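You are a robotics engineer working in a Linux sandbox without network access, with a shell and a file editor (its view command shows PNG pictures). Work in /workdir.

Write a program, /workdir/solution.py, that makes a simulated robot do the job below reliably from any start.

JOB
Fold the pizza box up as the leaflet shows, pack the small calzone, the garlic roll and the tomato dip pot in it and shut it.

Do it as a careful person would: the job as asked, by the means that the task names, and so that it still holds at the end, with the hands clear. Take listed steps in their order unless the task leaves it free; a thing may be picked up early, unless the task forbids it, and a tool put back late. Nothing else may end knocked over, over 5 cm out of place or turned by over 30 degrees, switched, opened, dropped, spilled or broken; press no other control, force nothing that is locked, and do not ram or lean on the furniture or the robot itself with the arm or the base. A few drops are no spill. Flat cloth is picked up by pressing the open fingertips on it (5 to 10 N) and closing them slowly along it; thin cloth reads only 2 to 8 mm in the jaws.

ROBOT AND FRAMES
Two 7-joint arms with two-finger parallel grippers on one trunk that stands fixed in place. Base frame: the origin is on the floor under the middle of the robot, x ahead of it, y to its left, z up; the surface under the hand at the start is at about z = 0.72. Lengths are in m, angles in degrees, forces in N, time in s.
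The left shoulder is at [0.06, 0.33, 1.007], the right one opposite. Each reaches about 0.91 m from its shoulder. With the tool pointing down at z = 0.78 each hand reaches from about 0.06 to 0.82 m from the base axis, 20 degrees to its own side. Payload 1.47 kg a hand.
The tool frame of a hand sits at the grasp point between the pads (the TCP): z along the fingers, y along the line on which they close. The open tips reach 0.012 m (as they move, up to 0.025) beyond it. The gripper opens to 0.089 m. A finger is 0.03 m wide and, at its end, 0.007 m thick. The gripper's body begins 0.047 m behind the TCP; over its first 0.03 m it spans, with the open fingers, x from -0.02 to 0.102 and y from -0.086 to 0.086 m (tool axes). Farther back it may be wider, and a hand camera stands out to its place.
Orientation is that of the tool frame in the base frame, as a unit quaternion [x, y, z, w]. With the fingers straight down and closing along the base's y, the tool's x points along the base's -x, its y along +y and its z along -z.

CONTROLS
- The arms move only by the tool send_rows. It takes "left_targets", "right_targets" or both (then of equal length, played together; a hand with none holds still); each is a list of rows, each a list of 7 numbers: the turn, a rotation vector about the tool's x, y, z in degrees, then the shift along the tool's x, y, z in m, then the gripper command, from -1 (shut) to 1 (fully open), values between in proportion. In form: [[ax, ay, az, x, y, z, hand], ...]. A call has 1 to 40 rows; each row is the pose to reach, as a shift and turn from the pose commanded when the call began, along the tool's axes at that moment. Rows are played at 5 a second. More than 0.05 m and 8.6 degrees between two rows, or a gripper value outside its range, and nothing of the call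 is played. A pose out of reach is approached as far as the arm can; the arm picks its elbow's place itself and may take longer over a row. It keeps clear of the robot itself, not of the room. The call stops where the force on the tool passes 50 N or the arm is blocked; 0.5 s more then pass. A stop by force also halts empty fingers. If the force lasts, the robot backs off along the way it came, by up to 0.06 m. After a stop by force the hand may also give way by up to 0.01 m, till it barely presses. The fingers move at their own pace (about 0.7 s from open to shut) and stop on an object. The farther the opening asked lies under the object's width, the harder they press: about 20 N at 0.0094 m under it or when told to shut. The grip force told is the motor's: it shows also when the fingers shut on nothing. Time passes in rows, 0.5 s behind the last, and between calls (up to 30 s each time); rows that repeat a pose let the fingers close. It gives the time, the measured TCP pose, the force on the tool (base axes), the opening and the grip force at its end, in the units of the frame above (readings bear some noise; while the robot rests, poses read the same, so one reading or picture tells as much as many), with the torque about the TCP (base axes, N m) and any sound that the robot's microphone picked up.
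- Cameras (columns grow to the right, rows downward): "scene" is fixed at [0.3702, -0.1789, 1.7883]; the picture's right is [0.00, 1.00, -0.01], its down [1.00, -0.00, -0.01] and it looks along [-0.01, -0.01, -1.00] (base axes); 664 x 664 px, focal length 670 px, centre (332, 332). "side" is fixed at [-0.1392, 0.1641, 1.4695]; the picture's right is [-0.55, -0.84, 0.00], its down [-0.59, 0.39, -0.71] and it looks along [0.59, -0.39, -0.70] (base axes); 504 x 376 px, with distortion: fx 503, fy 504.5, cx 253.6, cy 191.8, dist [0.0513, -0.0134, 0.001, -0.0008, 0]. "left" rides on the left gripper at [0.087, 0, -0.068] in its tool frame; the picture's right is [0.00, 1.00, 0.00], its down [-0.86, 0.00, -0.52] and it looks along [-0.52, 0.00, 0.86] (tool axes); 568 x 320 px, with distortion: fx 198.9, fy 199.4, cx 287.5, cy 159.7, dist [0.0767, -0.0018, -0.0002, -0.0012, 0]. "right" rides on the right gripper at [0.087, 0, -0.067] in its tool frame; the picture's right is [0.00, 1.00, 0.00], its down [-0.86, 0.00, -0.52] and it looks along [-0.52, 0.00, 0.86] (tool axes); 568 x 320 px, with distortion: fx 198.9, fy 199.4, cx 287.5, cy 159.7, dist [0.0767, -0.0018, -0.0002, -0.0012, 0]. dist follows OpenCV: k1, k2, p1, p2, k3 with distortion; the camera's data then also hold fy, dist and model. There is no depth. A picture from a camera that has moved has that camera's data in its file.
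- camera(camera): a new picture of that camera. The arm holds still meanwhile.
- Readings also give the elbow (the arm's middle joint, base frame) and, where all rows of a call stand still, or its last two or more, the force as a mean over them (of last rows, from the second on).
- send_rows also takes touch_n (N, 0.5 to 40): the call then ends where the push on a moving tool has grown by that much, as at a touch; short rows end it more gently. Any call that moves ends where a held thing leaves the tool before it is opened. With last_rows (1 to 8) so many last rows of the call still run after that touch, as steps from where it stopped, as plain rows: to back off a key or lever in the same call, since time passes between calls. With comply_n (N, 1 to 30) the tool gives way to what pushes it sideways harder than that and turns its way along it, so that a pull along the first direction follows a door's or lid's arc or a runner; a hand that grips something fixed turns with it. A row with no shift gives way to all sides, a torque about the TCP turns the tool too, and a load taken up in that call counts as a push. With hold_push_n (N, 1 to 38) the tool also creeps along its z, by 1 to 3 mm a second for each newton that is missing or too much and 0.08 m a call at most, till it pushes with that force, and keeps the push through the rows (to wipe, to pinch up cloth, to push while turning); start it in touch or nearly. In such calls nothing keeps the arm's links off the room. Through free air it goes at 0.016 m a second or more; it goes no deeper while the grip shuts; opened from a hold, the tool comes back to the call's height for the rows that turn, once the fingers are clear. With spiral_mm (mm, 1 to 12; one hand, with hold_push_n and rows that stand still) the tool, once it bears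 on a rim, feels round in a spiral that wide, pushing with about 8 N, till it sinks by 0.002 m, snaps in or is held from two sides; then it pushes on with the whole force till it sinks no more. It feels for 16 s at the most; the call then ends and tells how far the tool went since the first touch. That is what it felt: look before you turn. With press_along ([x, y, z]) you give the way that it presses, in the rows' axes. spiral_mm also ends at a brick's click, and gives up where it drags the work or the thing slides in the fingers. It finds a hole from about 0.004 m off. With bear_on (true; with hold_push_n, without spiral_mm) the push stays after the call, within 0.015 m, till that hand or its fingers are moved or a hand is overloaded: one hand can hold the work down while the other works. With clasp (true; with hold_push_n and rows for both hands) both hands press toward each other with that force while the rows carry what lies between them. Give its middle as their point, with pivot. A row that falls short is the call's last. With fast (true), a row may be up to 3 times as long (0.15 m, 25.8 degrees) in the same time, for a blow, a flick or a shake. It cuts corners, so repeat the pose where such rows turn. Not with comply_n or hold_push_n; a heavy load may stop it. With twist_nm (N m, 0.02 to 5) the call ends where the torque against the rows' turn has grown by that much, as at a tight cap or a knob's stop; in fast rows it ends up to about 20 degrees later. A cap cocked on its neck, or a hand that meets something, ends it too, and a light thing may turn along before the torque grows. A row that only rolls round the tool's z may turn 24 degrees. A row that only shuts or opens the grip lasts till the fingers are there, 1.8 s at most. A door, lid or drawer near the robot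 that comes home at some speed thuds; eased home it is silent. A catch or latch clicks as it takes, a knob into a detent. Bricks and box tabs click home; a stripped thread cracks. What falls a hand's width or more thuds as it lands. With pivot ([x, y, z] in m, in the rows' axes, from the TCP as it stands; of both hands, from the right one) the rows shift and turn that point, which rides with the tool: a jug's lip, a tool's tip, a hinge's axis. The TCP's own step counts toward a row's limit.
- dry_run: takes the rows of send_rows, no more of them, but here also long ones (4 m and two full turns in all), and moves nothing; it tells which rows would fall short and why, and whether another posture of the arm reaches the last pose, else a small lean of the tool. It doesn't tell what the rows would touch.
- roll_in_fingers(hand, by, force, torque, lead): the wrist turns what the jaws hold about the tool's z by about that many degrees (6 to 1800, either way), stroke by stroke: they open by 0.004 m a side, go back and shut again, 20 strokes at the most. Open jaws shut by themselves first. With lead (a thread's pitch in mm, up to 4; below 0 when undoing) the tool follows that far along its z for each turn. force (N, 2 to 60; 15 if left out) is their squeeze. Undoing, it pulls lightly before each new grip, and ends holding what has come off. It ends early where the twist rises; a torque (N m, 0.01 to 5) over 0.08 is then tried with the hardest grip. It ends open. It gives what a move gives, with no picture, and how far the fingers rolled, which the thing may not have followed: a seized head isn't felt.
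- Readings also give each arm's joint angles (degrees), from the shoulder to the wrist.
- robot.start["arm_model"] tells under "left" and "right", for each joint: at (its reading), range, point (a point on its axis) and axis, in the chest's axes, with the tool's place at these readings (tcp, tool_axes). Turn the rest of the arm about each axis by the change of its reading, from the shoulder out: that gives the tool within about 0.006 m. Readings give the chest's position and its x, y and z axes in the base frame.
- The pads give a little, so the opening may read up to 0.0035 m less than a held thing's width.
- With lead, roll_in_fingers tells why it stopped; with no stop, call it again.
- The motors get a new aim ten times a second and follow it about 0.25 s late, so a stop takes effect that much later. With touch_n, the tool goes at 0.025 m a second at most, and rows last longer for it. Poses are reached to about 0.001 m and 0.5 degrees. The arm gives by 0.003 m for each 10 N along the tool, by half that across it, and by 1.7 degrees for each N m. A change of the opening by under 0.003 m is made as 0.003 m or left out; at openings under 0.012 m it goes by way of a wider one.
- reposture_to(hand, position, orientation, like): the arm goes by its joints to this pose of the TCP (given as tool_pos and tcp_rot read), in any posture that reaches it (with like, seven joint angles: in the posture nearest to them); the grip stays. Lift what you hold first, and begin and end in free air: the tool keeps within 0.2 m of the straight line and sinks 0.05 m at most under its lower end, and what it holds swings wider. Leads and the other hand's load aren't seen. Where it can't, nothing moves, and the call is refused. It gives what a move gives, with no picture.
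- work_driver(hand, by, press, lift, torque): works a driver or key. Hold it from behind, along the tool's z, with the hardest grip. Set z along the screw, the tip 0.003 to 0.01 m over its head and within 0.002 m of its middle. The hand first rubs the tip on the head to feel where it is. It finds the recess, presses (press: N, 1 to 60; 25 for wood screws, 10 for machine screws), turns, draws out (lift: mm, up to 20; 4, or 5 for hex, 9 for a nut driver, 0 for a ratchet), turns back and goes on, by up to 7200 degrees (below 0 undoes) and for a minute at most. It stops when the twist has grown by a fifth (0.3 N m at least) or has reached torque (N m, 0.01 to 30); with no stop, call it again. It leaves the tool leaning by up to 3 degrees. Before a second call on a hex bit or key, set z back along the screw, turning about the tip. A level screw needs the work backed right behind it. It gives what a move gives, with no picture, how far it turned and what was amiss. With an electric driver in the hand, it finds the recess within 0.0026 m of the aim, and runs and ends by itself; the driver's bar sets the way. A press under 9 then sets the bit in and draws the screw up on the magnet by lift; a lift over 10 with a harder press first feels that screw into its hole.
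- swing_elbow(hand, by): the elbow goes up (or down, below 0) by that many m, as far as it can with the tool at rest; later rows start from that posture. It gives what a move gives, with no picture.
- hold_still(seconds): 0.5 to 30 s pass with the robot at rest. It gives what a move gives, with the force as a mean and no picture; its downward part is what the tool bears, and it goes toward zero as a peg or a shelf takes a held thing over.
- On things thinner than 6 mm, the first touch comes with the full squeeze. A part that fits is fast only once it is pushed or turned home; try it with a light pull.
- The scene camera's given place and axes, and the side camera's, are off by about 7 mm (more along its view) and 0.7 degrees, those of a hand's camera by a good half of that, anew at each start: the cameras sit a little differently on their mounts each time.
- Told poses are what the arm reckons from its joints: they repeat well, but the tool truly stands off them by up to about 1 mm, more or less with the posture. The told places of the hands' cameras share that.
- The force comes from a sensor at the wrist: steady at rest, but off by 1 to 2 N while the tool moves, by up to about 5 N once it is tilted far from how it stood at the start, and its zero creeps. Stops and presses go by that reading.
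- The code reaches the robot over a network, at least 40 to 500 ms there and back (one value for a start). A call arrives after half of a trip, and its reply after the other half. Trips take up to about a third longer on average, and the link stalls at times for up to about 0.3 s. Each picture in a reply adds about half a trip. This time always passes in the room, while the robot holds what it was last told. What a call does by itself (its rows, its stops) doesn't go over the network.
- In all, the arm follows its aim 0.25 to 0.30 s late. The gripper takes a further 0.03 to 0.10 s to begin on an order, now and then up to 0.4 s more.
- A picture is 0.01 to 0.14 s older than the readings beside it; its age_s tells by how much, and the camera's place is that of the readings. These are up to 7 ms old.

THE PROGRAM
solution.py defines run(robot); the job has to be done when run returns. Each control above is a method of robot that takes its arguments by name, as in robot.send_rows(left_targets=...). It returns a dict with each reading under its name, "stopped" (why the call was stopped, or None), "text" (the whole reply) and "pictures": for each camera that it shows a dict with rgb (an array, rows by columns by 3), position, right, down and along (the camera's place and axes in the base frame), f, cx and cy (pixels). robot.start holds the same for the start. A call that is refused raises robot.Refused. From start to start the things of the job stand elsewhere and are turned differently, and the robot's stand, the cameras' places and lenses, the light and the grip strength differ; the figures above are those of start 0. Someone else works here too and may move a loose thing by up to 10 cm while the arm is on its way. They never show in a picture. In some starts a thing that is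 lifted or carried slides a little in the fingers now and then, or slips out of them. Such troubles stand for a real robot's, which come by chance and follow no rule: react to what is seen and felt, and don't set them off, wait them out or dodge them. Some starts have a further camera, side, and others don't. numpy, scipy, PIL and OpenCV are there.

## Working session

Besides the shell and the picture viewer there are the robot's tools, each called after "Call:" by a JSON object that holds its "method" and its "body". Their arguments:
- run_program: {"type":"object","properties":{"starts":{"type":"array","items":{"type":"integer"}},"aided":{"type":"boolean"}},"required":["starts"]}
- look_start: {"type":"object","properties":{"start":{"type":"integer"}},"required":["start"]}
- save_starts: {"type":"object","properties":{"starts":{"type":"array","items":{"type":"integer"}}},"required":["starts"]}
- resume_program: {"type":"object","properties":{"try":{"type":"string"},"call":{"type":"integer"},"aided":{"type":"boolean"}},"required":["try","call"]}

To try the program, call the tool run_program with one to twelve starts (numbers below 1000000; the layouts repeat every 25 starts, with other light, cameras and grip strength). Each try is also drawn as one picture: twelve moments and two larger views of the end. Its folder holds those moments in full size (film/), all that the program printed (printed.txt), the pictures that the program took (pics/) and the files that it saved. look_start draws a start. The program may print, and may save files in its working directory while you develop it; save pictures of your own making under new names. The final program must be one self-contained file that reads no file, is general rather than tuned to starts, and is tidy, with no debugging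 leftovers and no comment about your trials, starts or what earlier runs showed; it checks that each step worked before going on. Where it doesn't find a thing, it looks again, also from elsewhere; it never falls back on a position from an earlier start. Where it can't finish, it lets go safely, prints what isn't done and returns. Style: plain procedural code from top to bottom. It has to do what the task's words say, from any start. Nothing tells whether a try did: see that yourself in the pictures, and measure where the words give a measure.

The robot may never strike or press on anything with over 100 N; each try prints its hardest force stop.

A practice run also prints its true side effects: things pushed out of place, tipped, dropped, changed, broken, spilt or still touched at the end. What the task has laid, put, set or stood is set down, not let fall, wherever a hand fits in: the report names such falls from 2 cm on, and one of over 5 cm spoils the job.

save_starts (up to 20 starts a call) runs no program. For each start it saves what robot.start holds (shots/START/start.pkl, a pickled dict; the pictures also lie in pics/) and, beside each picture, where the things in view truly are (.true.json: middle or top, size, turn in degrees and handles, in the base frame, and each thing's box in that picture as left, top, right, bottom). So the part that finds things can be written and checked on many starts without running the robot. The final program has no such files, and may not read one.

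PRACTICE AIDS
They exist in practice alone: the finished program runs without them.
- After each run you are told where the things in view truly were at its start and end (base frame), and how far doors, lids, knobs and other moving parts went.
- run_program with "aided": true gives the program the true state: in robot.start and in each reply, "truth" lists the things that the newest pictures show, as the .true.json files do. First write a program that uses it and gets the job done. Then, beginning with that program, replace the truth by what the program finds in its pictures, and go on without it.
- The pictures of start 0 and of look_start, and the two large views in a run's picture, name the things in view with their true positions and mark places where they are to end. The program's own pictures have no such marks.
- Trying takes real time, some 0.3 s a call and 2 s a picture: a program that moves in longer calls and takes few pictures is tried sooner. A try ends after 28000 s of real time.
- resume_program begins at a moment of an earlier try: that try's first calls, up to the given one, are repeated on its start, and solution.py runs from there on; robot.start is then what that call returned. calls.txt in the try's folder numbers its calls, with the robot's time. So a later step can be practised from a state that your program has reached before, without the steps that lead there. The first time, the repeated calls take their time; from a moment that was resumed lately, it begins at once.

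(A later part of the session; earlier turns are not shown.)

```bash
cd /workdir/src; cat p5_fold.py
```

```text
# ---------------------------------------------------------------- holding and shifting the box


def stand_by(hand):
    """Waits above its own end of the box, where its camera sees the whole of it."""
    if hand == "right" and S["folds"]["back"] > 15:
        travel(hand, tip_pose([0.04, -0.38, 0.26], hand_turn(0), 0.0), 0.28)
    else:
        travel(hand, tip_pose([0.04, SIDE[hand] * 0.22, 0.2], hand_turn(0), 0.0))
    elbow_up(hand)


def withdraw():
    """Takes both hands straight up off the box and back to where they wait."""
    for hand in sorted(SIDE, key=lambda hand: hand in S["release"]):
        let_go(hand)
        rise(hand, 0.14)
    for hand in SIDE:
        stand_by(hand)


def holder_pose(hand, spot, z):
    """Leaning back toward its own side, the hand rests on the lower corner of its shut fingertips."""
    return tip_pose([*spot, z], hand_turn(-90 * SIDE[hand], 30, 90 * SIDE[hand]), 0.0, x=-HALF_FINGER)


def hold_down(hand, spot, push, brace=(0, 0)):
    """Pins the card to the table at a spot, braced against the other hand's push, and finds the box once more."""
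    travel(hand, holder_pose(hand, spot, 0.07))
    for _ in range(3):
        before = to_base([*spot, 0])
        locate()
        if np.linalg.norm(to_base([*spot, 0]) - before) < 0.01:
            break
        travel(hand, holder_pose(hand, spot, 0.07), 0.1)
    move(hand, [holder_pose(hand, spot, CARD + 0.004)] * 2, 0.02)
    rest, S["release"][hand] = force(hand), S[hand]
    move(hand, [holder_pose(hand, spot, CARD - 0.001)], 0.002)
    press_to(hand, [*brace, -push], rest)
    locate()
    if np.linalg.norm(tip_place(hand)[:2] - spot) > 0.035 or force(hand)[2] - rest[2] < 0.7 * push:
        raise Trouble("the box is not held down")


def let_go(hand):
    if hand in S["release"]:
        move(hand, [S["release"].pop(hand)], 0.004)
        rise(hand, 0.12)


def slide_blank(change):
    """Presses both hands' shut fingertips on the card and shifts and turns it by about `change`."""
    spots = {"left": (0, 0.13 if S["folds"]["front"] < 10 else 0.05),
             "right": (np.clip(0.41 - to_base([0, -0.22, 0])[0], 0, 0.07), -0.22)}
    def over(hand, z):
        return tip_pose([*spots[hand], z], hand_turn(0), 0.0)
    for hand in SIDE:
        travel(hand, over(hand, 0.07))
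    locate()
    move_hands({hand: [over(hand, 0.07)] + [over(hand, CARD + 0.004)] * 2 for hand in SIDE}, 0.02)
    rest = {hand: force(hand) for hand in SIDE}
    move_hands({hand: [over(hand, CARD - 0.001)] for hand in SIDE}, 0.002)
    for hand in SIDE:
        press_to(hand, UP * -12, rest[hand])
    goal, stroke = S["box"] + change, change * [1.15, 1.15, 1.5]  # the fingertips slip on the card
    count = int(max(np.linalg.norm(stroke[:2]) / 0.012, abs(stroke[2]) / 3)) + 1
    for _ in range(count):
        ease = {hand: UP * np.clip((force(hand) - rest[hand])[2] - 12, -6, 10) * 0.00015 for hand in SIDE}
        move_hands({hand: [carried(hand, S["box"] + stroke / count, ease[hand])] for hand in SIDE}, 0.004)
        S["box"] = S["box"] + stroke / count
    move_hands({hand: [shifted(hand, UP * z) for z in (0.004, 0.008, 0.07)] for hand in SIDE}, 0.02)
    S["box"] = goal


def pinch_front_wall(x, z):
    """Takes the rolled front wall between the left fingers, their tips at height z."""
    travel("left", tip_pose([x, 0.103, 0.08], hand_turn(0), 0.03), 0.12)
    locate()
    move("left", [tip_pose([x, 0.103, height], hand_turn(0), 0.03) for height in (0.08, z)], 0.02)
    move("left", [shifted("left", np.zeros(3), 0.0)] * 5)


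def drag_tray(change, x=0.0):
    """Draws the box along by its locked front wall."""
    pinch_front_wall(x, 0.033)
    move("left", [carried("left", S["box"] + change)], 0.012)
    S["box"] = S["box"] + change
    move("left", [shifted("left", np.zeros(3), 0.03)] * 3)


def bring_box(x, y):
    """Brings the box to a place, square to the robot."""
    for _ in range(10):
        change = np.array([x, y, 0]) - S["box"]
        if np.all(np.abs(change) < [0.008, 0.012, 2.5]):
            return
        if S["locked"]:
            drag_tray(change)
        else:
            slide_blank(change / max(1, np.linalg.norm(change[:2]) / 0.08, abs(change[2]) / 18))
        for hand in SIDE:
            stand_by(hand)
        locate()
    raise Trouble("the box could not be shifted to a free place")


def make_room(least_x, ahead, span):
    """Shifts the box, if need be, so that the hands work clear of the robot's body and of what stands beyond it."""
    x, y, yaw = S["box"]
    low = max(least_x, S["edge"] + 0.11)
    high = max(min(free_ahead(y + span[0], y + span[1]) - ahead, max(S["home"], 0.425) + 0.02), low + 0.02)
    if not low <= x <= high or abs(y - S["lane"]) > 0.02 or abs(yaw) > 5:
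        bring_box(np.clip(S["home"], low + 0.008, high - 0.008), S["lane"])


def choose_place():
    """The place for the flat blank: between the wall and the serving board, on the table and within reach."""
    ahead = free_ahead(S["wall"], S["wall"] + 0.68)
    S["home"] = min(max(S["edge"] + 0.14, 0.44), max(ahead - 0.255, 0.403))
    S["board"] = free_left(S["home"] - 0.16, S["home"] + 0.16)
    S["lane"] = np.clip(S["board"] - 0.265, S["wall"] + 0.42, S["wall"] + 0.52)


# ---------------------------------------------------------------- folding panels that lie flat

# name: (length from the crease, angle pushed to, least rest angle, holding spot, holding force, brace,
#        least x of the box, room needed beyond the box's middle, the stretch of Y that needs it)
FLAPS = {
    "near wall": (0.048, 158, 88, (0.035, 0.01), 22, (-4, 0), 0.395, 0.16, (-0.2, 0.2)),
    "far wall": (0.048, 158, 88, (-0.035, 0.01), 22, (4, 0), 0.32, 0.245, (-0.1, 0.1)),
    "front": (0.1004, 95, 35, (0, -0.07), 22, (0, 3), 0.32, 0.15, (-0.4, 0.2)),
    "far wing": (0.038, 158, 90, (-0.035, -0.24), 27, (5, 0), 0.32, 0.217, (-0.36, -0.17)),
    "near wing": (0.038, 158, 90, (0.035, -0.24), 27, (-5, 0), 0.43, 0.14, (-0.36, -0.17)),
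    "flap": (0.039, 97, 48, (0, -0.215), 27, (0, -4), 0.36, 0.13, (-0.45, 0.1))}


def flap_pose(name, reach, z, lead=0.0, lift=0.0):
    """The narrow faces of the half-open fingers stand `reach` outside a crease, the second finger's tip at height z.
    The first finger is `lead` nearer to the crease and `lift` higher."""
    _, crease, out, _ = PANELS[name]
    half = 0.0285
    rot = turn(UP, -np.degrees(lead / (2 * half))) * turn(flat(out), -np.degrees(lift / (2 * half))) * hand_turn(out)
    point = np.array([*crease, z]) + flat(out) * reach + flat(out + 90) * half
    return tip_pose(point, rot, 0.05, x=-HALF_FINGER, y=-half)


def feel_card(hand, name):
    """Touches the flat panel with one fingertip; returns how far off the table's told height is."""
    def at(z):
        return flap_pose(name, FLAPS[name][0] - 0.025, z, 0.003, -0.001)
    move(hand, [at(0.06)])
    move(hand, [at(CARD + 0.005)] * 2, 0.02)
    rest = force(hand)
    for z in np.arange(CARD + 0.0015, CARD - 0.005, -0.0005):
        move(hand, [at(z)] * 2, 0.002)
        if (force(hand) - rest)[2] > 1.5:
            table = measured(hand)[0][2] - at(CARD + 0.001)[0][2]
            move(hand, [at(0.008)])
            return table
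    raise Trouble(f"the {name} was not felt")


def catch_edge(hand, name):
    """Lifts a flat panel's edge by friction with one finger and slips the other's tip under it.
    Returns how far inside the edge the hand then aims."""
    length, out, table = FLAPS[name][0], flat(PANELS[name][2]), feel_card(hand, name)
    move(hand, [flap_pose(name, length + 0.011, 0.008, 0.003, -0.001)] * 2, 0.02)
    rest = force(hand)
    move(hand, [flap_pose(name, length + 0.011, table + 0.001, 0.003, -0.001)] * 2, 0.003)
    reach, push, down = length + 0.007, 0.0, 0.0
    for _ in range(20):
        reach -= np.clip((9.5 - push) * 0.0004, 0.0008, 0.003) * (push < 8)
        table += np.clip((down - 1) * 0.0003, 0, 0.001)
        move(hand, [flap_pose(name, reach, table + 0.001, 0.003, -0.001)] * 2)
        push, down = (force(hand) - rest) @ out, (force(hand) - rest)[2]
        if (push >= 8 and down < 2) or reach < length - 0.016:
            break
    if push < 7:
        raise Trouble(f"the edge of the {name} was not felt")
    move(hand, [flap_pose(name, reach - inward, table + 0.0005, lead, lift) for inward, lead, lift in (
        (0, 0.003, 0.002), (0, 0.003, 0.004), (0.0005, 0.003, 0.0055),
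        (0.002, 0.001, 0.0055), (0.004, -0.001, 0.0055), (0.004, -0.004, 0.0055))])
    return length - reach + 0.005


def arc_pose(name, angle, preload):
    """The fingers behind a panel that stands at `angle`: under its edge at first, on its back past upright."""
    length, (c, s, _) = FLAPS[name][0], flat(angle)
    slant = np.interp(angle, [25, 50], [1, 0])
    if angle <= 90:
        reach = length * c - np.interp(angle, [25, 60], [preload, 0.002])
        z = max(length * s - np.interp(angle, [20, 50, 90], [0.005, 0.005, 0.011]), 0.0015)
    else:
        r = length - np.interp(angle, [90, 140], [0.011, 0.008])
        reach, z = r * c - 0.002 * s, r * s + 0.002 * c
    return flap_pose(name, reach, z, -0.004 * slant, 0.003 * slant)


def sweep_flap(hand, name, angle):
    """Pushes a panel round its crease to `angle`, well past where it is to stay, and lets the crease set."""
    length, first = FLAPS[name][0], min(S["folds"][name], 50)
    if first < 6:
        first, preload = np.degrees(0.01 / length), catch_edge(hand, name)
    else:
        preload = 0.005
        pos, rot, opening = arc_pose(name, first, preload)
        outside = pos + box_turn().apply(flat(PANELS[name][2]) * 0.02)
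        move(hand, [(outside + UP * 0.06, rot, opening), (outside, rot, opening)], 0.02)
    for part in np.array_split(np.arange(first, 58, np.degrees(0.0034 / length)), 2):
        move(hand, [arc_pose(name, a, preload) for a in part] or [S[hand]], 0.006)
        if force(hand) @ flat(PANELS[name][2]) > 24:
            move(hand, [shifted(hand, flat(PANELS[name][2]) * 0.02)], 0.005)
            raise Trouble(f"the {name} jams against the fingers")
    move(hand, [arc_pose(name, a, preload) for a in [*range(60, min(angle, 130), 5), *np.arange(130, angle), angle]])
    dwell(4)
    for _ in range(3 if angle > 120 else 0):
        high = measured(hand)[0][2] - arc_pose(name, angle, preload)[0][2] - 0.0035
        if high < 0.001 or np.linalg.norm(force(hand)) > 25:
            break
        move(hand, [shifted(hand, -UP * min(high, 0.003))])
        dwell(4)
    dwell(2)
    move(hand, [arc_pose(name, a, preload) for a in range(angle - 10, 39, -10)])


def fold_flap(name):
    """One hand holds the box down and the other folds a panel up."""
    length, angle, least, spot, push, brace, *room = FLAPS[name]
    hand = "left" if name == "front" else "right"
    for attempt in range(4):
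        try:
            make_room(*room)
            travel(hand, flap_pose(name, length, 0.17))
            hold_down(OTHER[hand], spot, push, brace)
            sweep_flap(hand, name, angle + min(attempt, 2))
            travel(hand, flap_pose(name, length, 0.17))
            S["folds"][name] = 0.6 * angle
            locate(name, *[ear for ear in EARS if PANELS[ear][0] == name])
            let_go(OTHER[hand])
            stand_by(OTHER[hand])
            stand_by(hand)
        except Trouble as trouble:
            recover(trouble, name)
        if S["folds"][name] >= least - attempt:
            return
    raise Trouble(f"the {name} does not stay up")


def recover(trouble, *changed):
    print("Starting the step again:", trouble)
    withdraw()
    locate(*changed)


# ---------------------------------------------------------------- the ears and the front wall

# name: (side in X, end in Y, least x of the box, room needed beyond its middle, the stretch of Y that needs it)
EARS = {"far back ear": (1, -1, 0.32, 0.225, (-0.25, -0.03)), "far front ear": (1, 1, 0.32, 0.225, (0.03, 0.2)),
        "near front ear": (-1, 1, 0.34, 0.15, (-0.4, 0.2)), "near back ear": (-1, -1, 0.415, 0.145, (-0.4, 0.2))}


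def ear_pose(name, angle, z=0.009):
    """The shut fingers behind an ear that has come `angle` round its upright crease, leading with one corner."""
    side, end = EARS[name][:2]
    lean = 16 if end > 0 else 22 if side > 0 else np.interp(angle, [-20, 20, 70], [-10, 0, 20])
    rot = hand_turn(0, lean, 90 * end)
    corners = rot.apply([[x, y, 0] for x in (-HALF_FINGER, HALF_FINGER) for y in (-0.007, 0.007)])
    c, s, _ = flat(angle)
    along, out = np.array([-side * s, end * c, 0]), np.array([side * c, end * s, 0])
    weight = np.exp(-(corners @ out) / 0.003)
    lead = weight @ corners / weight.sum()
    place = along * (0.039 - lead @ along) + out * (0.0015 - (corners @ out).min())
    return tip_pose(place + [side * 0.103, end * 0.1032, z], rot, 0.0)


def fold_ear(name):
    side, end, *room = EARS[name]
    hand = "left" if end > 0 else "right"
    for attempt in range(4):
        try:
            make_room(*room)
            hold_down(OTHER[hand], (0, -0.07 if end > 0 else 0.065), 20)
            angle = 150 + 3 * attempt
            travel(hand, ear_pose(name, -90, 0.08))
            move(hand, [ear_pose(name, a) for a in [*range(-90, 31, 15), *np.linspace(40, angle, 12)]], 0.02)
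            dwell(6)
            move(hand, [ear_pose(name, a) for a in range(angle - 10, 59, -20)] + [ear_pose(name, 60, 0.09)], 0.02)
            stand_by(hand)
            S["folds"][name] = 0.6 * angle
            locate(name)
            let_go(OTHER[hand])
            stand_by(OTHER[hand])
        except Trouble as trouble:
            recover(trouble, name)
        if S["folds"][name] >= 80:
            return
    raise Trouble(f"the {name} does not stay in")


def roll_pose(angle):
    """The shut fingertips bear on the inner wall, which stands `angle` past upright on the raised front wall."""
    top = flat(min(angle * 0.6, 90))
    hinge = np.array([0.1066 - 0.0066 * top[1], 0.0496 + 0.0066 * top[0]])
    c, s, _ = flat(angle)
    twist = np.interp(angle, [105, 150], [0, 90])
    depth = flat(twist) @ [0.007, HALF_FINGER, 0]
    reach, depth = (0.036, -depth) if angle <= 90 else (np.interp(angle, [90, 120, 155], [0.026, 0.036, 0.047]), depth)
    y, z = hinge + reach * np.array([-s, c]) + 0.0015 * np.array([c, s])
    y += np.interp(angle, [30, 60, 120, 160], [0, 0.007, 0.007, 0])
    return tip_pose([0, y - depth, max(z, CARD + 0.0015)], hand_turn(twist), 0.0)


def roll_inner_wall(most_force):
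    """Rolls the inner wall over the ears and pushes its foot on until the tabs are over their slots."""
    move("left", [tip_pose([0, 0.22, z], hand_turn(0), 0.0) for z in (0.2, 0.06)], 0.03)
    rest = force("left")
    move("left", [tip_pose([0, y, z], hand_turn(0), 0.0) for y, z in ((0.19, 0.06), (0.15, 0.075), (0.125, 0.085))]
         + [roll_pose(10)], 0.008)
    move("left", [roll_pose(a) for a in [*range(15, 106, 6), *np.arange(112.5, 166, 7.5)]], 0.004)
    for _ in range(18):
        move("left", [shifted("left", [0, 0.003, 0])] * 2)
        push, y = (rest - force("left"))[1], tip_place("left")[1]
        if push > most_force or y > 0.092 or (y > 0.085 and push > most_force - 4):
            break
    dwell(2)
    move_hands({"left": [shifted("left", [0, -0.004 * i, 0]) for i in range(1, 13)],
                "right": [shifted("right", UP * 0.0005 * i) for i in range(1, 5)]})
    rise("left", 0.1)


def seat_tabs():
    """Pinches the wall's foot, which brings the tabs over their slots, and presses them home from above."""
    def on_top(z):
        return tip_pose([0, 0.1025, z], hand_turn(-90), 0.0)
    pinch_front_wall(0, 0.007)
    move("left", [shifted("left", np.zeros(3), 0.03)] * 3)
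    travel("left", on_top(0.08), 0.1)
    locate()
    move("left", [on_top(0.058)] * 2, 0.01)
    rest = force("left")
    for z in np.arange(0.052, 0.03, -0.002):
        move("left", [on_top(z)] * 3)
        if (force("left") - rest)[2] > 22:
            break
    move("left", [on_top(0.07)], 0.004)


def front_wall_is_rolled():
    travel("left", tip_pose([0, 0.06, 0.17], hand_turn(-90), 0.0))
    S["folds"].update(LOCKED)
    locate("front", "top", "inner")
    return S["folds"]["front"] > 83 and S["folds"]["front"] + S["folds"]["top"] + S["folds"]["inner"] > 258


def lock_front_wall():
    """The step has worked when the inner wall is seen to stand and both tabs have been heard to click."""
    rolled, clicks = False, S["clicks"]
    for attempt in range(5):
        try:
            if not rolled:
                make_room(*FLAPS["front"][6:])
                hold_down("right", (0, -0.07), 36, (0, -5))
                roll_inner_wall(27 + attempt)
                let_go("right")
                stand_by("right")
            rolled = front_wall_is_rolled()
            if rolled:
                S["folds"].update(LOCKED)
                seat_tabs()
                rolled = front_wall_is_rolled()
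            stand_by("left")
        except Trouble as trouble:
            recover(trouble, "front", "top", "inner")
        if rolled and S["clicks"] >= clicks + 2:
            S["folds"].update(LOCKED)
            S["locked"] = True
            return
    raise Trouble("the front wall's tabs did not lock")


# ---------------------------------------------------------------- the lid


def lid_place(angle, along, outside=0.0):
    """A point of the lid (box frame) when the lid has come `angle` round from lying open."""
    wall, lid = flat(angle - max(min(angle * 0.35, 16), angle - 90)), flat(angle)
    hinge = np.array([0, -0.1065 - 0.048 * wall[0], 0.0015 + 0.048 * wall[1]])
    return hinge + along * np.array([0, -lid[0], lid[1]]) + outside * np.array([0, -lid[1], -lid[0]])


def flap_grip(angle, opening):
    return tip_pose(lid_place(angle, 0.2005, -0.016), hand_turn(0, angle + 12, 90), 0.003)[:2] + (opening,)


def lid_push(y, z, lean):
    """The leading corners of the half-open fingertips, which lean back from the lid."""
    return tip_pose([0, y, z], hand_turn(-90, lean, -90), 0.05, x=-HALF_FINGER)


def lift_lid():
    """Lifts the lid by its flap, which starts the back wall's crease, and lets it down again."""
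    pos, rot, opening = flap_grip(0, 0.07)
    move("right", [(pos + UP * 0.05, rot, opening)])
    move("right", [flap_grip(0, 0.07)], 0.02)
    move("right", [flap_grip(0, 0.0)] * 4)
    if S["reply"]["right_width"] < 0.0015:
        raise Trouble("the lid's flap is not in the fingers")
    move("right", [flap_grip(a, 0.0) for a in range(5, 56, 5)], 0.02)
    dwell(4)
    move("right", [flap_grip(a, 0.0) for a in range(50, 14, -5)] + [flap_grip(15, 0.07)] * 3, 0.02)
    move("right", [(S["right"][0] + S["right"][1].apply([0, 0, -0.05]), *S["right"][1:])], 0.02)


def push_back_wall_up():
    """Pushes the lid up from its far edge, then lower down until the back wall stands."""
    def arc(angle, back=0.0, up=0.0):
        c, s, _ = flat(angle) * 0.253
        return lid_push(-0.1065 - c - back, max(s - np.interp(angle, [15, 40], [0.025, 0.04]), 0.008) + up, 0)
    travel("right", arc(6, 0.03, 0.08))
    move("right", [arc(6, 0.03)], 0.02)
    move("right", [arc(a) for a in range(12, 62, 4)] + [lid_push(*place) for place in (
        (-0.2135, 0.18, 0), (-0.18, 0.185, 20), (-0.162, 0.15, 36), (-0.14, 0.066, 40), (-0.105, 0.067, 40))], 0.01)
    dwell(5)
    move("right", [lid_push(*place) for place in ((-0.15, 0.06, 40), (-0.2, 0.07, 30), (-0.32, 0.1, 0))], 0.01)


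def raise_lid():
    for _ in range(3):
        try:
            make_room(*FLAPS["flap"][6:])
            travel("right", tip_pose([0, -0.38, 0.2], hand_turn(0), 0.07))
            hold_down("left", (0, 0.045), 22)
            if S["folds"]["back"] + S["folds"]["lid"] < 6:
                lift_lid()
            S["folds"].update(back=38, lid=0)
            push_back_wall_up()
            withdraw()
            locate("back")
        except Trouble as trouble:
            recover(trouble, "back")
        if S["folds"]["back"] > 22:
            return
    raise Trouble("the back wall does not stay up")
```

```bash
cd /workdir/src; cat p2_model.py p3_vis.py p4_look.py
```

```text
# ---------------------------------------------------------------- the box's shape


def mirrored(outline):
    return outline + [(-x, y) for x, y in outline[::-1]]


def make_panels():
    """name: (parent, a point of the crease, the heading out from it, outline), all as on the flat blank."""
    panels = {
        "base": (None, (0, 0), 0, mirrored([(0.1015, -0.1065), (0.1015, 0.1066)])),
        "front": ("base", (0, 0.1066), 90, mirrored([(0.1, 0.1066), (0.1, 0.1547)])),
        "top": ("front", (0, 0.1547), 90, mirrored([(0.0975, 0.1547), (0.0975, 0.1613)])),
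        "inner": ("top", (0, 0.1613), 90, mirrored([(0.0975, 0.1613), (0.096, 0.207)])),
        "back": ("base", (0, -0.1065), -90, mirrored([(0.1, -0.1545), (0.1, -0.1065)])),
        "lid": ("back", (0, -0.1545), -90, mirrored([(0.097, -0.358), (0.097, -0.1545)])),
        "flap": ("lid", (0, -0.358), -90, mirrored([(0.0805, -0.3975), (0.0925, -0.358)]))}
    for name, sign in (("far", 1), ("near", -1)):
        wall, out = name + " wall", 90 - 90 * sign
        for panel, parent, crease, heading, outline in (
                (wall, "base", (0.1015, 0), out,
                 [(0.1015, -0.1032), (0.1495, -0.1032), (0.1495, 0.1032), (0.1015, 0.1032)]),
                (name + " front ear", wall, (0.125, 0.1032), 90,
                 [(0.1045, 0.1032), (0.147, 0.1032), (0.147, 0.1425), (0.1375, 0.1625), (0.1045, 0.1625)]),
                (name + " back ear", wall, (0.125, -0.1032), -90,
                 [(0.1045, -0.1032), (0.147, -0.1032), (0.147, -0.139), (0.138, -0.159), (0.1045, -0.159)]),
                (name + " tab", "inner", (0, 0.207), 90, [(0.036, 0.207), (0.074, 0.207), (0.073, 0.21), (0.037, 0.21)]),
                (name + " wing", "lid", (0.097, -0.245), out,
                 [(0.097, -0.1595), (0.107, -0.163), (0.1195, -0.175), (0.1295, -0.19), (0.1365, -0.204),
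                  (0.1365, -0.335), (0.097, -0.351)])):
            panels[panel] = (parent, (sign * crease[0], crease[1]), heading, [(sign * x, y) for x, y in outline])
    return panels


PANELS = make_panels()
LOCKED = {"front": 90, "top": 87, "inner": 92, "far wall": 90, "near wall": 90, "far front ear": 90, "near front ear": 90}
TABLE, BROWN, WHITE = range(3)
TINTS = np.array([[0.25, 0.15], [-0.16, 0.29], [0.01, 0.02]])


def panel_frames(box, folds):
    """For each panel the turn and shift that take its points from the flat blank to the base frame."""
    frames = {"base": (box_turn(box).as_matrix(), np.array([box[0], box[1], TABLE_Z]))}
    for name, (parent, crease, out, _) in PANELS.items():
        if parent:
            rot, shift = frames[parent]
            fold, pivot = turn(flat(out - 90), folds[name]).as_matrix(), np.array([*crease, CARD / 2])
            frames[name] = rot @ fold, shift + rot @ (pivot - fold @ pivot)
    return frames


def panel_sides(name):
    corners = np.array(PANELS[name][3], float)
    runs = np.roll(corners, -1, axis=0) - corners
    normals = runs[:, ::-1] * [1, -1] / np.linalg.norm(runs, axis=1)[:, None]
    return corners, runs, normals * np.sign(np.sum(normals * (corners - corners.mean(0)), axis=1))[:, None]


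def cast(origin, rays, frames):
    """What each ray meets first: its colour, the ray's length there and the panel's number (-1: the table)."""
    colour, which = np.full(len(rays), TABLE), np.full(len(rays), -1)
    depth = np.full(len(rays), np.inf)
    for number, name in enumerate(PANELS):
        rot, shift = frames[name]
        corners, _, normals = panel_sides(name)
        planes = np.vstack([-UP, UP, np.pad(normals, ((0, 0), (0, 1)))])
        gaps = np.r_[0, CARD, np.sum(normals * corners, axis=1)] - planes @ ((origin - shift) @ rot)
        rates = rays @ rot @ planes.T
        lengths = gaps / np.where(np.abs(rates) < 1e-9, 1e-9, rates)
        entries = np.where(rates < 0, lengths, -np.inf)
        entry = entries.max(1)
        hit = (entry > 0) & (entry < np.where(rates < 0, np.inf, lengths).min(1)) & (entry < depth)
        depth[hit], which[hit] = entry[hit], number
        colour[hit] = np.where(entries[hit].argmax(1) == 0, WHITE, BROWN)
    return colour, depth, which


# ---------------------------------------------------------------- fitting the box to pictures


def tint(rgb):
    """Green over red and green over blue, as logarithms: shade changes them little."""
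    logs = np.log(rgb + 4)
    return logs[..., 1:2] - logs[..., ::2]


def arm_balls(hand, with_gripper):
    """Balls (middle, radius) that together cover one arm."""
    pos, rot = measured(hand)
    elbow, cuff = np.array(S["reply"][hand + "_elbow"]), pos + rot.apply([0, 0, -0.24])
    wrist = cuff + 0.076 * unit(np.append(SHOULDER[hand] - cuff[:2], 0))
    chain = [np.append(SHOULDER[hand], TABLE_Z), np.append(SHOULDER[hand], SHOULDER_Z), elbow, wrist]
    balls = [(p, 0.07) for a, b in zip(chain, chain[1:]) for p in np.linspace(a, b, 7)]
    if with_gripper:
        balls += [(pos + rot.apply([0, y, -0.075]), 0.04) for y in (-0.05, 0, 0.05)]
        balls += [(pos + rot.apply([0, 0, -z]), 0.065) for z in (0.13, 0.18, 0.24)]
    return balls


def make_view(camera, picture):
    left, _, right = np.linalg.svd([picture["right"], picture["down"], picture["along"]])
    rgb = np.asarray(picture["rgb"], np.float32)
    coarse = cv2.blur(rgb, (5, 5))[::4, ::4]
    tints = tint(coarse)
    green = (tints[..., 0] > 0.02) & (tints.sum(-1) > 0.28)
    if green.sum() > 200:
        S["light", camera] = np.median(tints[green], axis=0) - TINTS[TABLE], np.median(coarse[green][:, 1])
    view = {"camera": camera, "axes": left @ right, "origin": np.array(picture["position"], float),
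            "dist": picture.get("dist", np.zeros(5)), "middle": np.array([picture["cx"], picture["cy"]]) - 0.5,
            "focal": np.array([picture["f"], picture.get("fy", picture["f"])]),
            "light": S.get(("light", camera), (np.zeros(2), 90.0))}
    shown = np.ones(rgb.shape[:2], np.uint8)
    for centre, radius in [ball for hand in SIDE for ball in arm_balls(hand, hand != camera)]:
        sight = centre - view["origin"]
        if sight @ view["axes"][2] > radius:
            u = unit(np.cross(sight, view["axes"][1]))
            rim = [centre + radius * (x * u + y * unit(np.cross(sight, u))) for x, y, _ in map(flat, range(0, 360, 30))]
            cv2.fillPoly(shown, [pixels(view, slopes(view, np.array(rim))).astype(np.int32)], 0)
    if camera in SIDE:
        shown[int(0.9 * len(shown)):] = 0
    view["rgb"] = rgb * shown[..., None]
    return view


def camera_pose(view, mount=None):
    """The camera's place and axes, set right by what is known of how it sits on its mount."""
    mount = S["mount"][view["camera"]] if mount is None else mount
    return view["origin"] + mount[:3] @ view["axes"], turn(mount[3:], 1).as_matrix() @ view["axes"]


def slopes(view, points, mount=None):
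    """The sight lines to points, as x and y over depth in the camera's axes."""
    origin, axes = camera_pose(view, mount)
    local = (points - origin) @ axes.T
    return local[..., :2] / np.maximum(local[..., 2:], 1e-4)


def pixels(view, slope):
    k1, k2, p1, p2, k3 = view["dist"]
    x, y = np.moveaxis(np.clip(slope, -2, 2), -1, 0)
    r = x * x + y * y
    scale = 1 + k1 * r + k2 * r ** 2 + k3 * r ** 3
    bent = np.stack([x * scale + 2 * p1 * x * y + p2 * (r + 2 * x * x),
                     y * scale + p1 * (r + 2 * y * y) + 2 * p2 * x * y], -1)
    return bent * view["focal"] + view["middle"]


def sample(view, slope):
    """The picture's colours along a grid of sight lines; black where the picture tells nothing."""
    return cv2.remap(view["rgb"], pixels(view, slope).astype(np.float32), None, cv2.INTER_LINEAR)


def likeness(view, rgb):
    """How much each colour looks like the table, the card's brown inside and its white outside (0 to 1)."""
    shade, brightness = view["light"]
    gaps = np.sum((tint(rgb)[..., None, :] - shade - TINTS) ** 2, axis=-1)
    odds = np.exp(-gaps / 0.02) * (rgb[..., 1:2] > np.array([0.15, 0.3, 0.8]) * brightness)
    odds[..., WHITE] += 1e-9
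    whole = odds.sum(-1, keepdims=True) + np.exp(-gaps[..., WHITE:] / 0.02) * (rgb[..., 1:2] <= 0.8 * brightness)
    return odds / (whole + 0.004)


def expected(view, slope, frames):
    origin, axes = camera_pose(view)
    rays = np.concatenate([slope, np.ones_like(slope[..., :1])], -1).reshape(-1, 3) @ axes
    return cast(origin, rays, frames)[0].reshape(slope.shape[:-1])


def edge_samples():
    rows = []
    for number, name in enumerate(PANELS):
        for corner, run in zip(*panel_sides(name)[:2]):
            count = int(np.linalg.norm(run) / 0.006) + 1
            rows += [[number, *(corner + run * (i + 0.5) / count), z, *unit(run), 0]
                     for i in range(count) for z in (0, CARD)]
    rows = np.array(rows)
    return rows[:, 0].astype(int), rows[:, 1:4], rows[:, 4:]


EDGES = edge_samples()


def edge_points(frames, chosen, ahead=0.0):
    panel, point, run = (part[chosen] for part in EDGES)
    rots, shifts = (np.array([frames[name][i] for name in PANELS])[panel] for i in (0, 1))
    return np.einsum("nij,nj->ni", rots, point + ahead * run) + shifts


def match_edges(view, frames, span):
    """Looks for the box's edges within `span` pixels of where they should be.
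    Returns the samples found, their sight lines and normals, and how many could have been found."""
    chosen = np.arange(len(EDGES[0]))
    slope = slopes(view, edge_points(frames, chosen))
    normal = unit((slopes(view, edge_points(frames, chosen, 0.001)) - slope)[:, ::-1] * [1, -1] + 1e-12)
    def across(offsets):
        return slope[chosen, None] + normal[chosen, None] * np.asarray(offsets)[..., None] / view["focal"][0]
    chosen = chosen[sample(view, across([-4, 0, 4])).min((1, 2)) > 0]
    if len(chosen):
        c = expected(view, across([-3.5, -1.5, -0.3, 0.3, 1.5, 3.5]), frames).T
        clear = (c[0] == c[1]) & (c[2] != c[3]) & (c[4] == c[5]) & (c[1] != c[4])
        chosen, before, after = chosen[clear], c[1][clear], c[4][clear]
    if not len(chosen):
        return chosen, slope[chosen], normal[chosen], 0
    rows, offsets = np.arange(len(chosen)), np.arange(-span - 4, span + 5)
    like = cv2.blur(likeness(view, sample(view, across(offsets))), (4, 1))
    score = np.minimum(like[rows, 2:-6, before], like[rows, 7:-1, after])
    best = (score - 0.15 * np.abs(offsets[4:-4]) / span).argmax(1)
    rgb = sample(view, across(offsets[best + 4][:, None] + np.arange(-4, 5)))
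    middle, change = (TINTS[before] + TINTS[after]) / 2 + view["light"][0], TINTS[before] - TINTS[after]
    level = np.sum((tint(rgb) - middle[:, None]) * change[:, None], axis=-1) * rgb.mean(-1)
    high, low = level[:, :2].mean(1, keepdims=True), level[:, -2:].mean(1, keepdims=True)
    fine = np.clip((level[:, 2:-2] - low) / np.maximum(high - low, 1e-6), -0.2, 1.2).sum(1) - 2.5
    found = score[rows, best] > 0.6
    target = across((offsets[best + 4] + fine)[:, None])[:, 0]
    plain = like[:, [span + 1, span + 7]].sum(-1).min(1) > 0.4  # neither side shows something foreign
    return chosen[found], target[found], normal[chosen][found], np.sum(found | plain)


def fit_box(views, loose, spans=(10, 4, 3), calibrate=False):
    """Fits the box's place, the folds in `loose` (name: doubt in degrees) and, if asked, the cameras' mounts
    to the edges in the views. Returns the share of edges that fit and the doubt left in place (m) and turn."""
    cameras = sorted({view["camera"] for view in views}) if calibrate else []
    prior = np.r_[S["box"], [S["folds"][name] for name in loose], np.zeros(6 * len(cameras))]
    doubt = np.r_[0.05, 0.05, 10, list(loose.values()), ([0.005] * 3 + [0.6] * 3) * len(cameras)]
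    def state(change):
        values = prior + change * doubt
        mounts = dict(zip(cameras, values[3 + len(loose):].reshape(-1, 6)))
        return values[:3], {**S["folds"], **dict(zip(loose, values[3:]))}, {**S["mount"], **mounts}
    def misses(change):
        box, folds, mounts = state(change)
        frames = panel_frames(box, folds)
        return np.concatenate([
            np.sum((slopes(view, edge_points(frames, chosen), mounts[view["camera"]]) - target) * normal, axis=1)
            * view["focal"][0] for view, (chosen, target, normal, _) in zip(views, matches)])
    change = np.zeros(len(prior))
    for span in spans:
        matches = [match_edges(view, panel_frames(S["box"], S["folds"]), span) for view in views]
        miss = misses(change)
        rates = np.stack([(misses(change + step) - miss) / 0.001 for step in np.eye(len(change)) * 0.001], 1)
        step = np.zeros(len(change))
        for scale in np.geomspace(span, 0.8, 8):
            weights = 0.25 / (1 + ((miss + rates @ step) / scale) ** 2) ** 2
            stiffness = (rates.T * weights) @ rates + np.eye(len(change))
            step = -np.linalg.solve(stiffness, (rates.T * weights) @ miss + change)
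        change += step
        S["box"], S["folds"], S["mount"] = state(change)
    left = np.sqrt(np.diag(np.linalg.inv(stiffness))) * doubt
    return np.sum(np.abs(misses(change)) < 1.5) / max(sum(m[3] for m in matches), 1), left[:2].max(), left[2]


def table_grid(xs, ys, z=0.0):
    x, y = np.meshgrid(xs, ys, indexing="ij")
    return np.stack([x, y, np.full_like(x, TABLE_Z + z)], -1)


def search_box(views, reach, yaws):
    """Tries every place within `reach` (x, y) of the last known one and each of the turns; takes the best."""
    cell = 0.005
    xs, ys = (S["box"][i] + cell * np.arange(-int(half / cell), int(half / cell) + 1)
              for i, half in enumerate(np.add(reach, [0.33, 0.44])))
    dx, dy = (int(r / cell) for r in reach)
    grids = [slopes(view, table_grid(xs, ys)) for view in views]
    likes = [likeness(view, sample(view, grid)).astype(np.float32) for view, grid in zip(views, grids)]
    best = -np.inf, S["box"]
    for yaw in yaws:
        frames, score = panel_frames([*S["box"][:2], yaw], S["folds"]), 0
        for view, grid, like in zip(views, grids, likes):
            colours = expected(view, grid[dx:-dx, dy:-dy], frames)
            near = cv2.dilate((colours != TABLE).astype(np.uint8), np.ones((9, 9), np.uint8))
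            pattern = np.array([[1, -1, 0], [-1, 1, -0.5], [-1, -0.5, 0.5]])[colours] * near[..., None]
            score = score + cv2.matchTemplate(like, pattern.astype(np.float32), cv2.TM_CCORR)
        i, j = np.unravel_index(score.argmax(), score.shape)
        if score[i, j] > best[0]:
            best = score[i, j], S["box"] * [1, 1, 0] + [(i - dx) * cell, (j - dy) * cell, yaw]
    S["box"] = best[1]


def scan_fold(views, name, angles):
    """Sets one fold to the angle at which the box looks most like the pictures."""
    family = [name]
    for child, (parent, *_) in PANELS.items():
        if parent in family:
            family.append(child)
    chosen = np.flatnonzero(np.isin(EDGES[0], [list(PANELS).index(member) for member in family]))[::5]
    tries = [panel_frames(S["box"], {**S["folds"], name: angle}) for angle in angles]
    swept = np.vstack([edge_points(frames, chosen) for frames in tries])
    scores = -0.02 * np.abs(np.asarray(angles) - S["folds"][name])
    for view in views:
        slope = np.clip(slopes(view, swept), [-1.3, -0.8], [1.3, 0.8])
        low, high = slope.min(0) - 0.01, slope.max(0) + 0.01
        pitch = max(np.sqrt(np.prod(high - low) / 2500), 1.5 / view["focal"][0])
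        grid = np.stack(np.meshgrid(*map(np.arange, low, high, [pitch] * 2)), -1)
        like = likeness(view, sample(view, grid))
        known = like.sum(-1) > 0.3
        for i, frames in enumerate(tries if known.any() else []):
            scores[i] += like[known][np.arange(known.sum()), expected(view, grid[known], frames)].sum()
    S["folds"][name] = float(angles[scores.argmax()])


# ---------------------------------------------------------------- looking


def look(*cameras):
    return [make_view(camera, S["robot"].camera(camera=camera)["pictures"][camera]) for camera in cameras]


def survey():
    """Looks at the table from several sides, finds the flat blank and learns how the cameras sit on their mounts."""
    for dx, dy in ((0, 0), (0.07, 0.06), (-0.02, 0.1)):
        def above(x, y):
            return np.array([x + dx, y + dy, TABLE_Z + 0.33])
        reposture("left", above(0.36, 0.30), hand_turn(90))
        left = look("left")
        reposture("right", above(0.50, -0.30), hand_turn(0))
        right = look("right")
        for x, y, heading in ((0.50, -0.08, 0), (0.45, -0.12, 90), (0.33, -0.28, 180)):
            travel("right", (above(x, y), hand_turn(heading), FULL_OPEN))
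            right += look("right")
        scene = look("scene")
        travel("left", (above(0.50, 0.03), hand_turn(0), FULL_OPEN))
        views = left + look("left") + right + scene
        S["box"], S["mount"] = np.array([0.45, -0.13, 0.0]), {camera: np.zeros(6) for camera in S["mount"]}
        search_box([right[0], right[-1]] + scene, (0.2, 0.25), range(-50, 51, 5))
        if fit_box(views, {}, (12, 8, 4, 3, 3), calibrate=True)[0] > 0.55:
            map_table(views)
            return
    raise Trouble("the flat box was not found")


def map_table(views):
    """Notes the table's near edge, the wall at its right end, and the places where something stands on it."""
    xs, ys = np.arange(0.1, 1.0, 0.005), np.arange(-0.9, 0.45, 0.005)
    grid = table_grid(xs, ys)
    votes = sum(likeness(view, sample(view, slopes(view, grid)))[..., TABLE] > 0.7 for view in views)
    sure = cv2.morphologyEx((votes >= 2).astype(np.uint8), cv2.MORPH_OPEN, np.ones((5, 5), np.uint8))
    S["edge"] = np.percentile(xs[sure.argmax(0)][sure.any(0)], 15)
    S["wall"] = np.percentile(ys[sure.argmax(1)][sure.any(1)], 15)
    zenith = to_base(UP * 100)
    card = cast(zenith, grid.reshape(-1, 3) - zenith, panel_frames(S["box"], S["folds"]))[2] >= 0
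    free = (votes > 0) | cv2.dilate(card.reshape(votes.shape).astype(np.uint8), np.ones((3, 3), np.uint8))
    taken = cv2.morphologyEx(1 - free.astype(np.uint8), cv2.MORPH_OPEN, np.ones((7, 7), np.uint8))
    S["taken"] = grid[taken > 0][:, :2]


def free_ahead(y_from, y_to):
    """How far from the robot the table is clear, over a stretch of y."""
    x, y = S["taken"].T
    return x[(x > S["edge"] + 0.25) & (y > max(y_from, S["wall"] + 0.06)) & (y < y_to)].min(initial=1.0)


def free_left(x_from, x_to):
    """How far to the left the table is clear, over a stretch of x."""
    x, y = S["taken"].T
    return y[(x > max(x_from, S["edge"] + 0.02)) & (x < x_to) & (y > S["wall"] + 0.6)].min(initial=0.45)


def locate(*changed):
    """Finds the box's place and folds anew; `changed` names the folds that may have come far from the known ones."""
    known = S["box"], S["folds"]
    loose = {name: 6 for name, angle in S["folds"].items()
             if (abs(angle) > 3 or name in changed) and not (S["locked"] and name in LOCKED)}
    for glance in ([0.03, 0, 0.03], [-0.06, 0, 0.02], [0.03, 0, 0.02], None):
        views = [view for view in look("scene", "left", "right") if view["origin"][2] > TABLE_Z + 0.1]
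        fits = []
        for widely in (False, True):
            S["box"], S["folds"] = known[0], dict(known[1])
            if widely:
                search_box(views, (0.11, 0.11), known[0][2] + np.arange(-24, 25, 4))
            for name in changed:
                scan_fold(views, name, np.arange(-44, 125, 4))
            share, place_doubt, turn_doubt = fit_box(views, loose, (10, 6, 4, 3))
            fits.append((share * (place_doubt < 0.001 and turn_doubt < 0.5), S["box"], S["folds"]))
            if fits[0][0] > 0.72:
                break
        share, S["box"], S["folds"] = max(fits, key=lambda fit: fit[0])
        if share > 0.42:
            return views
        S["box"], S["folds"] = known
        for hand in SIDE:
            if glance and S[hand][0][2] > TABLE_Z + 0.18:
                move(hand, [shifted(hand, glance)])
    raise Trouble("the box was not recognised in the pictures")
```

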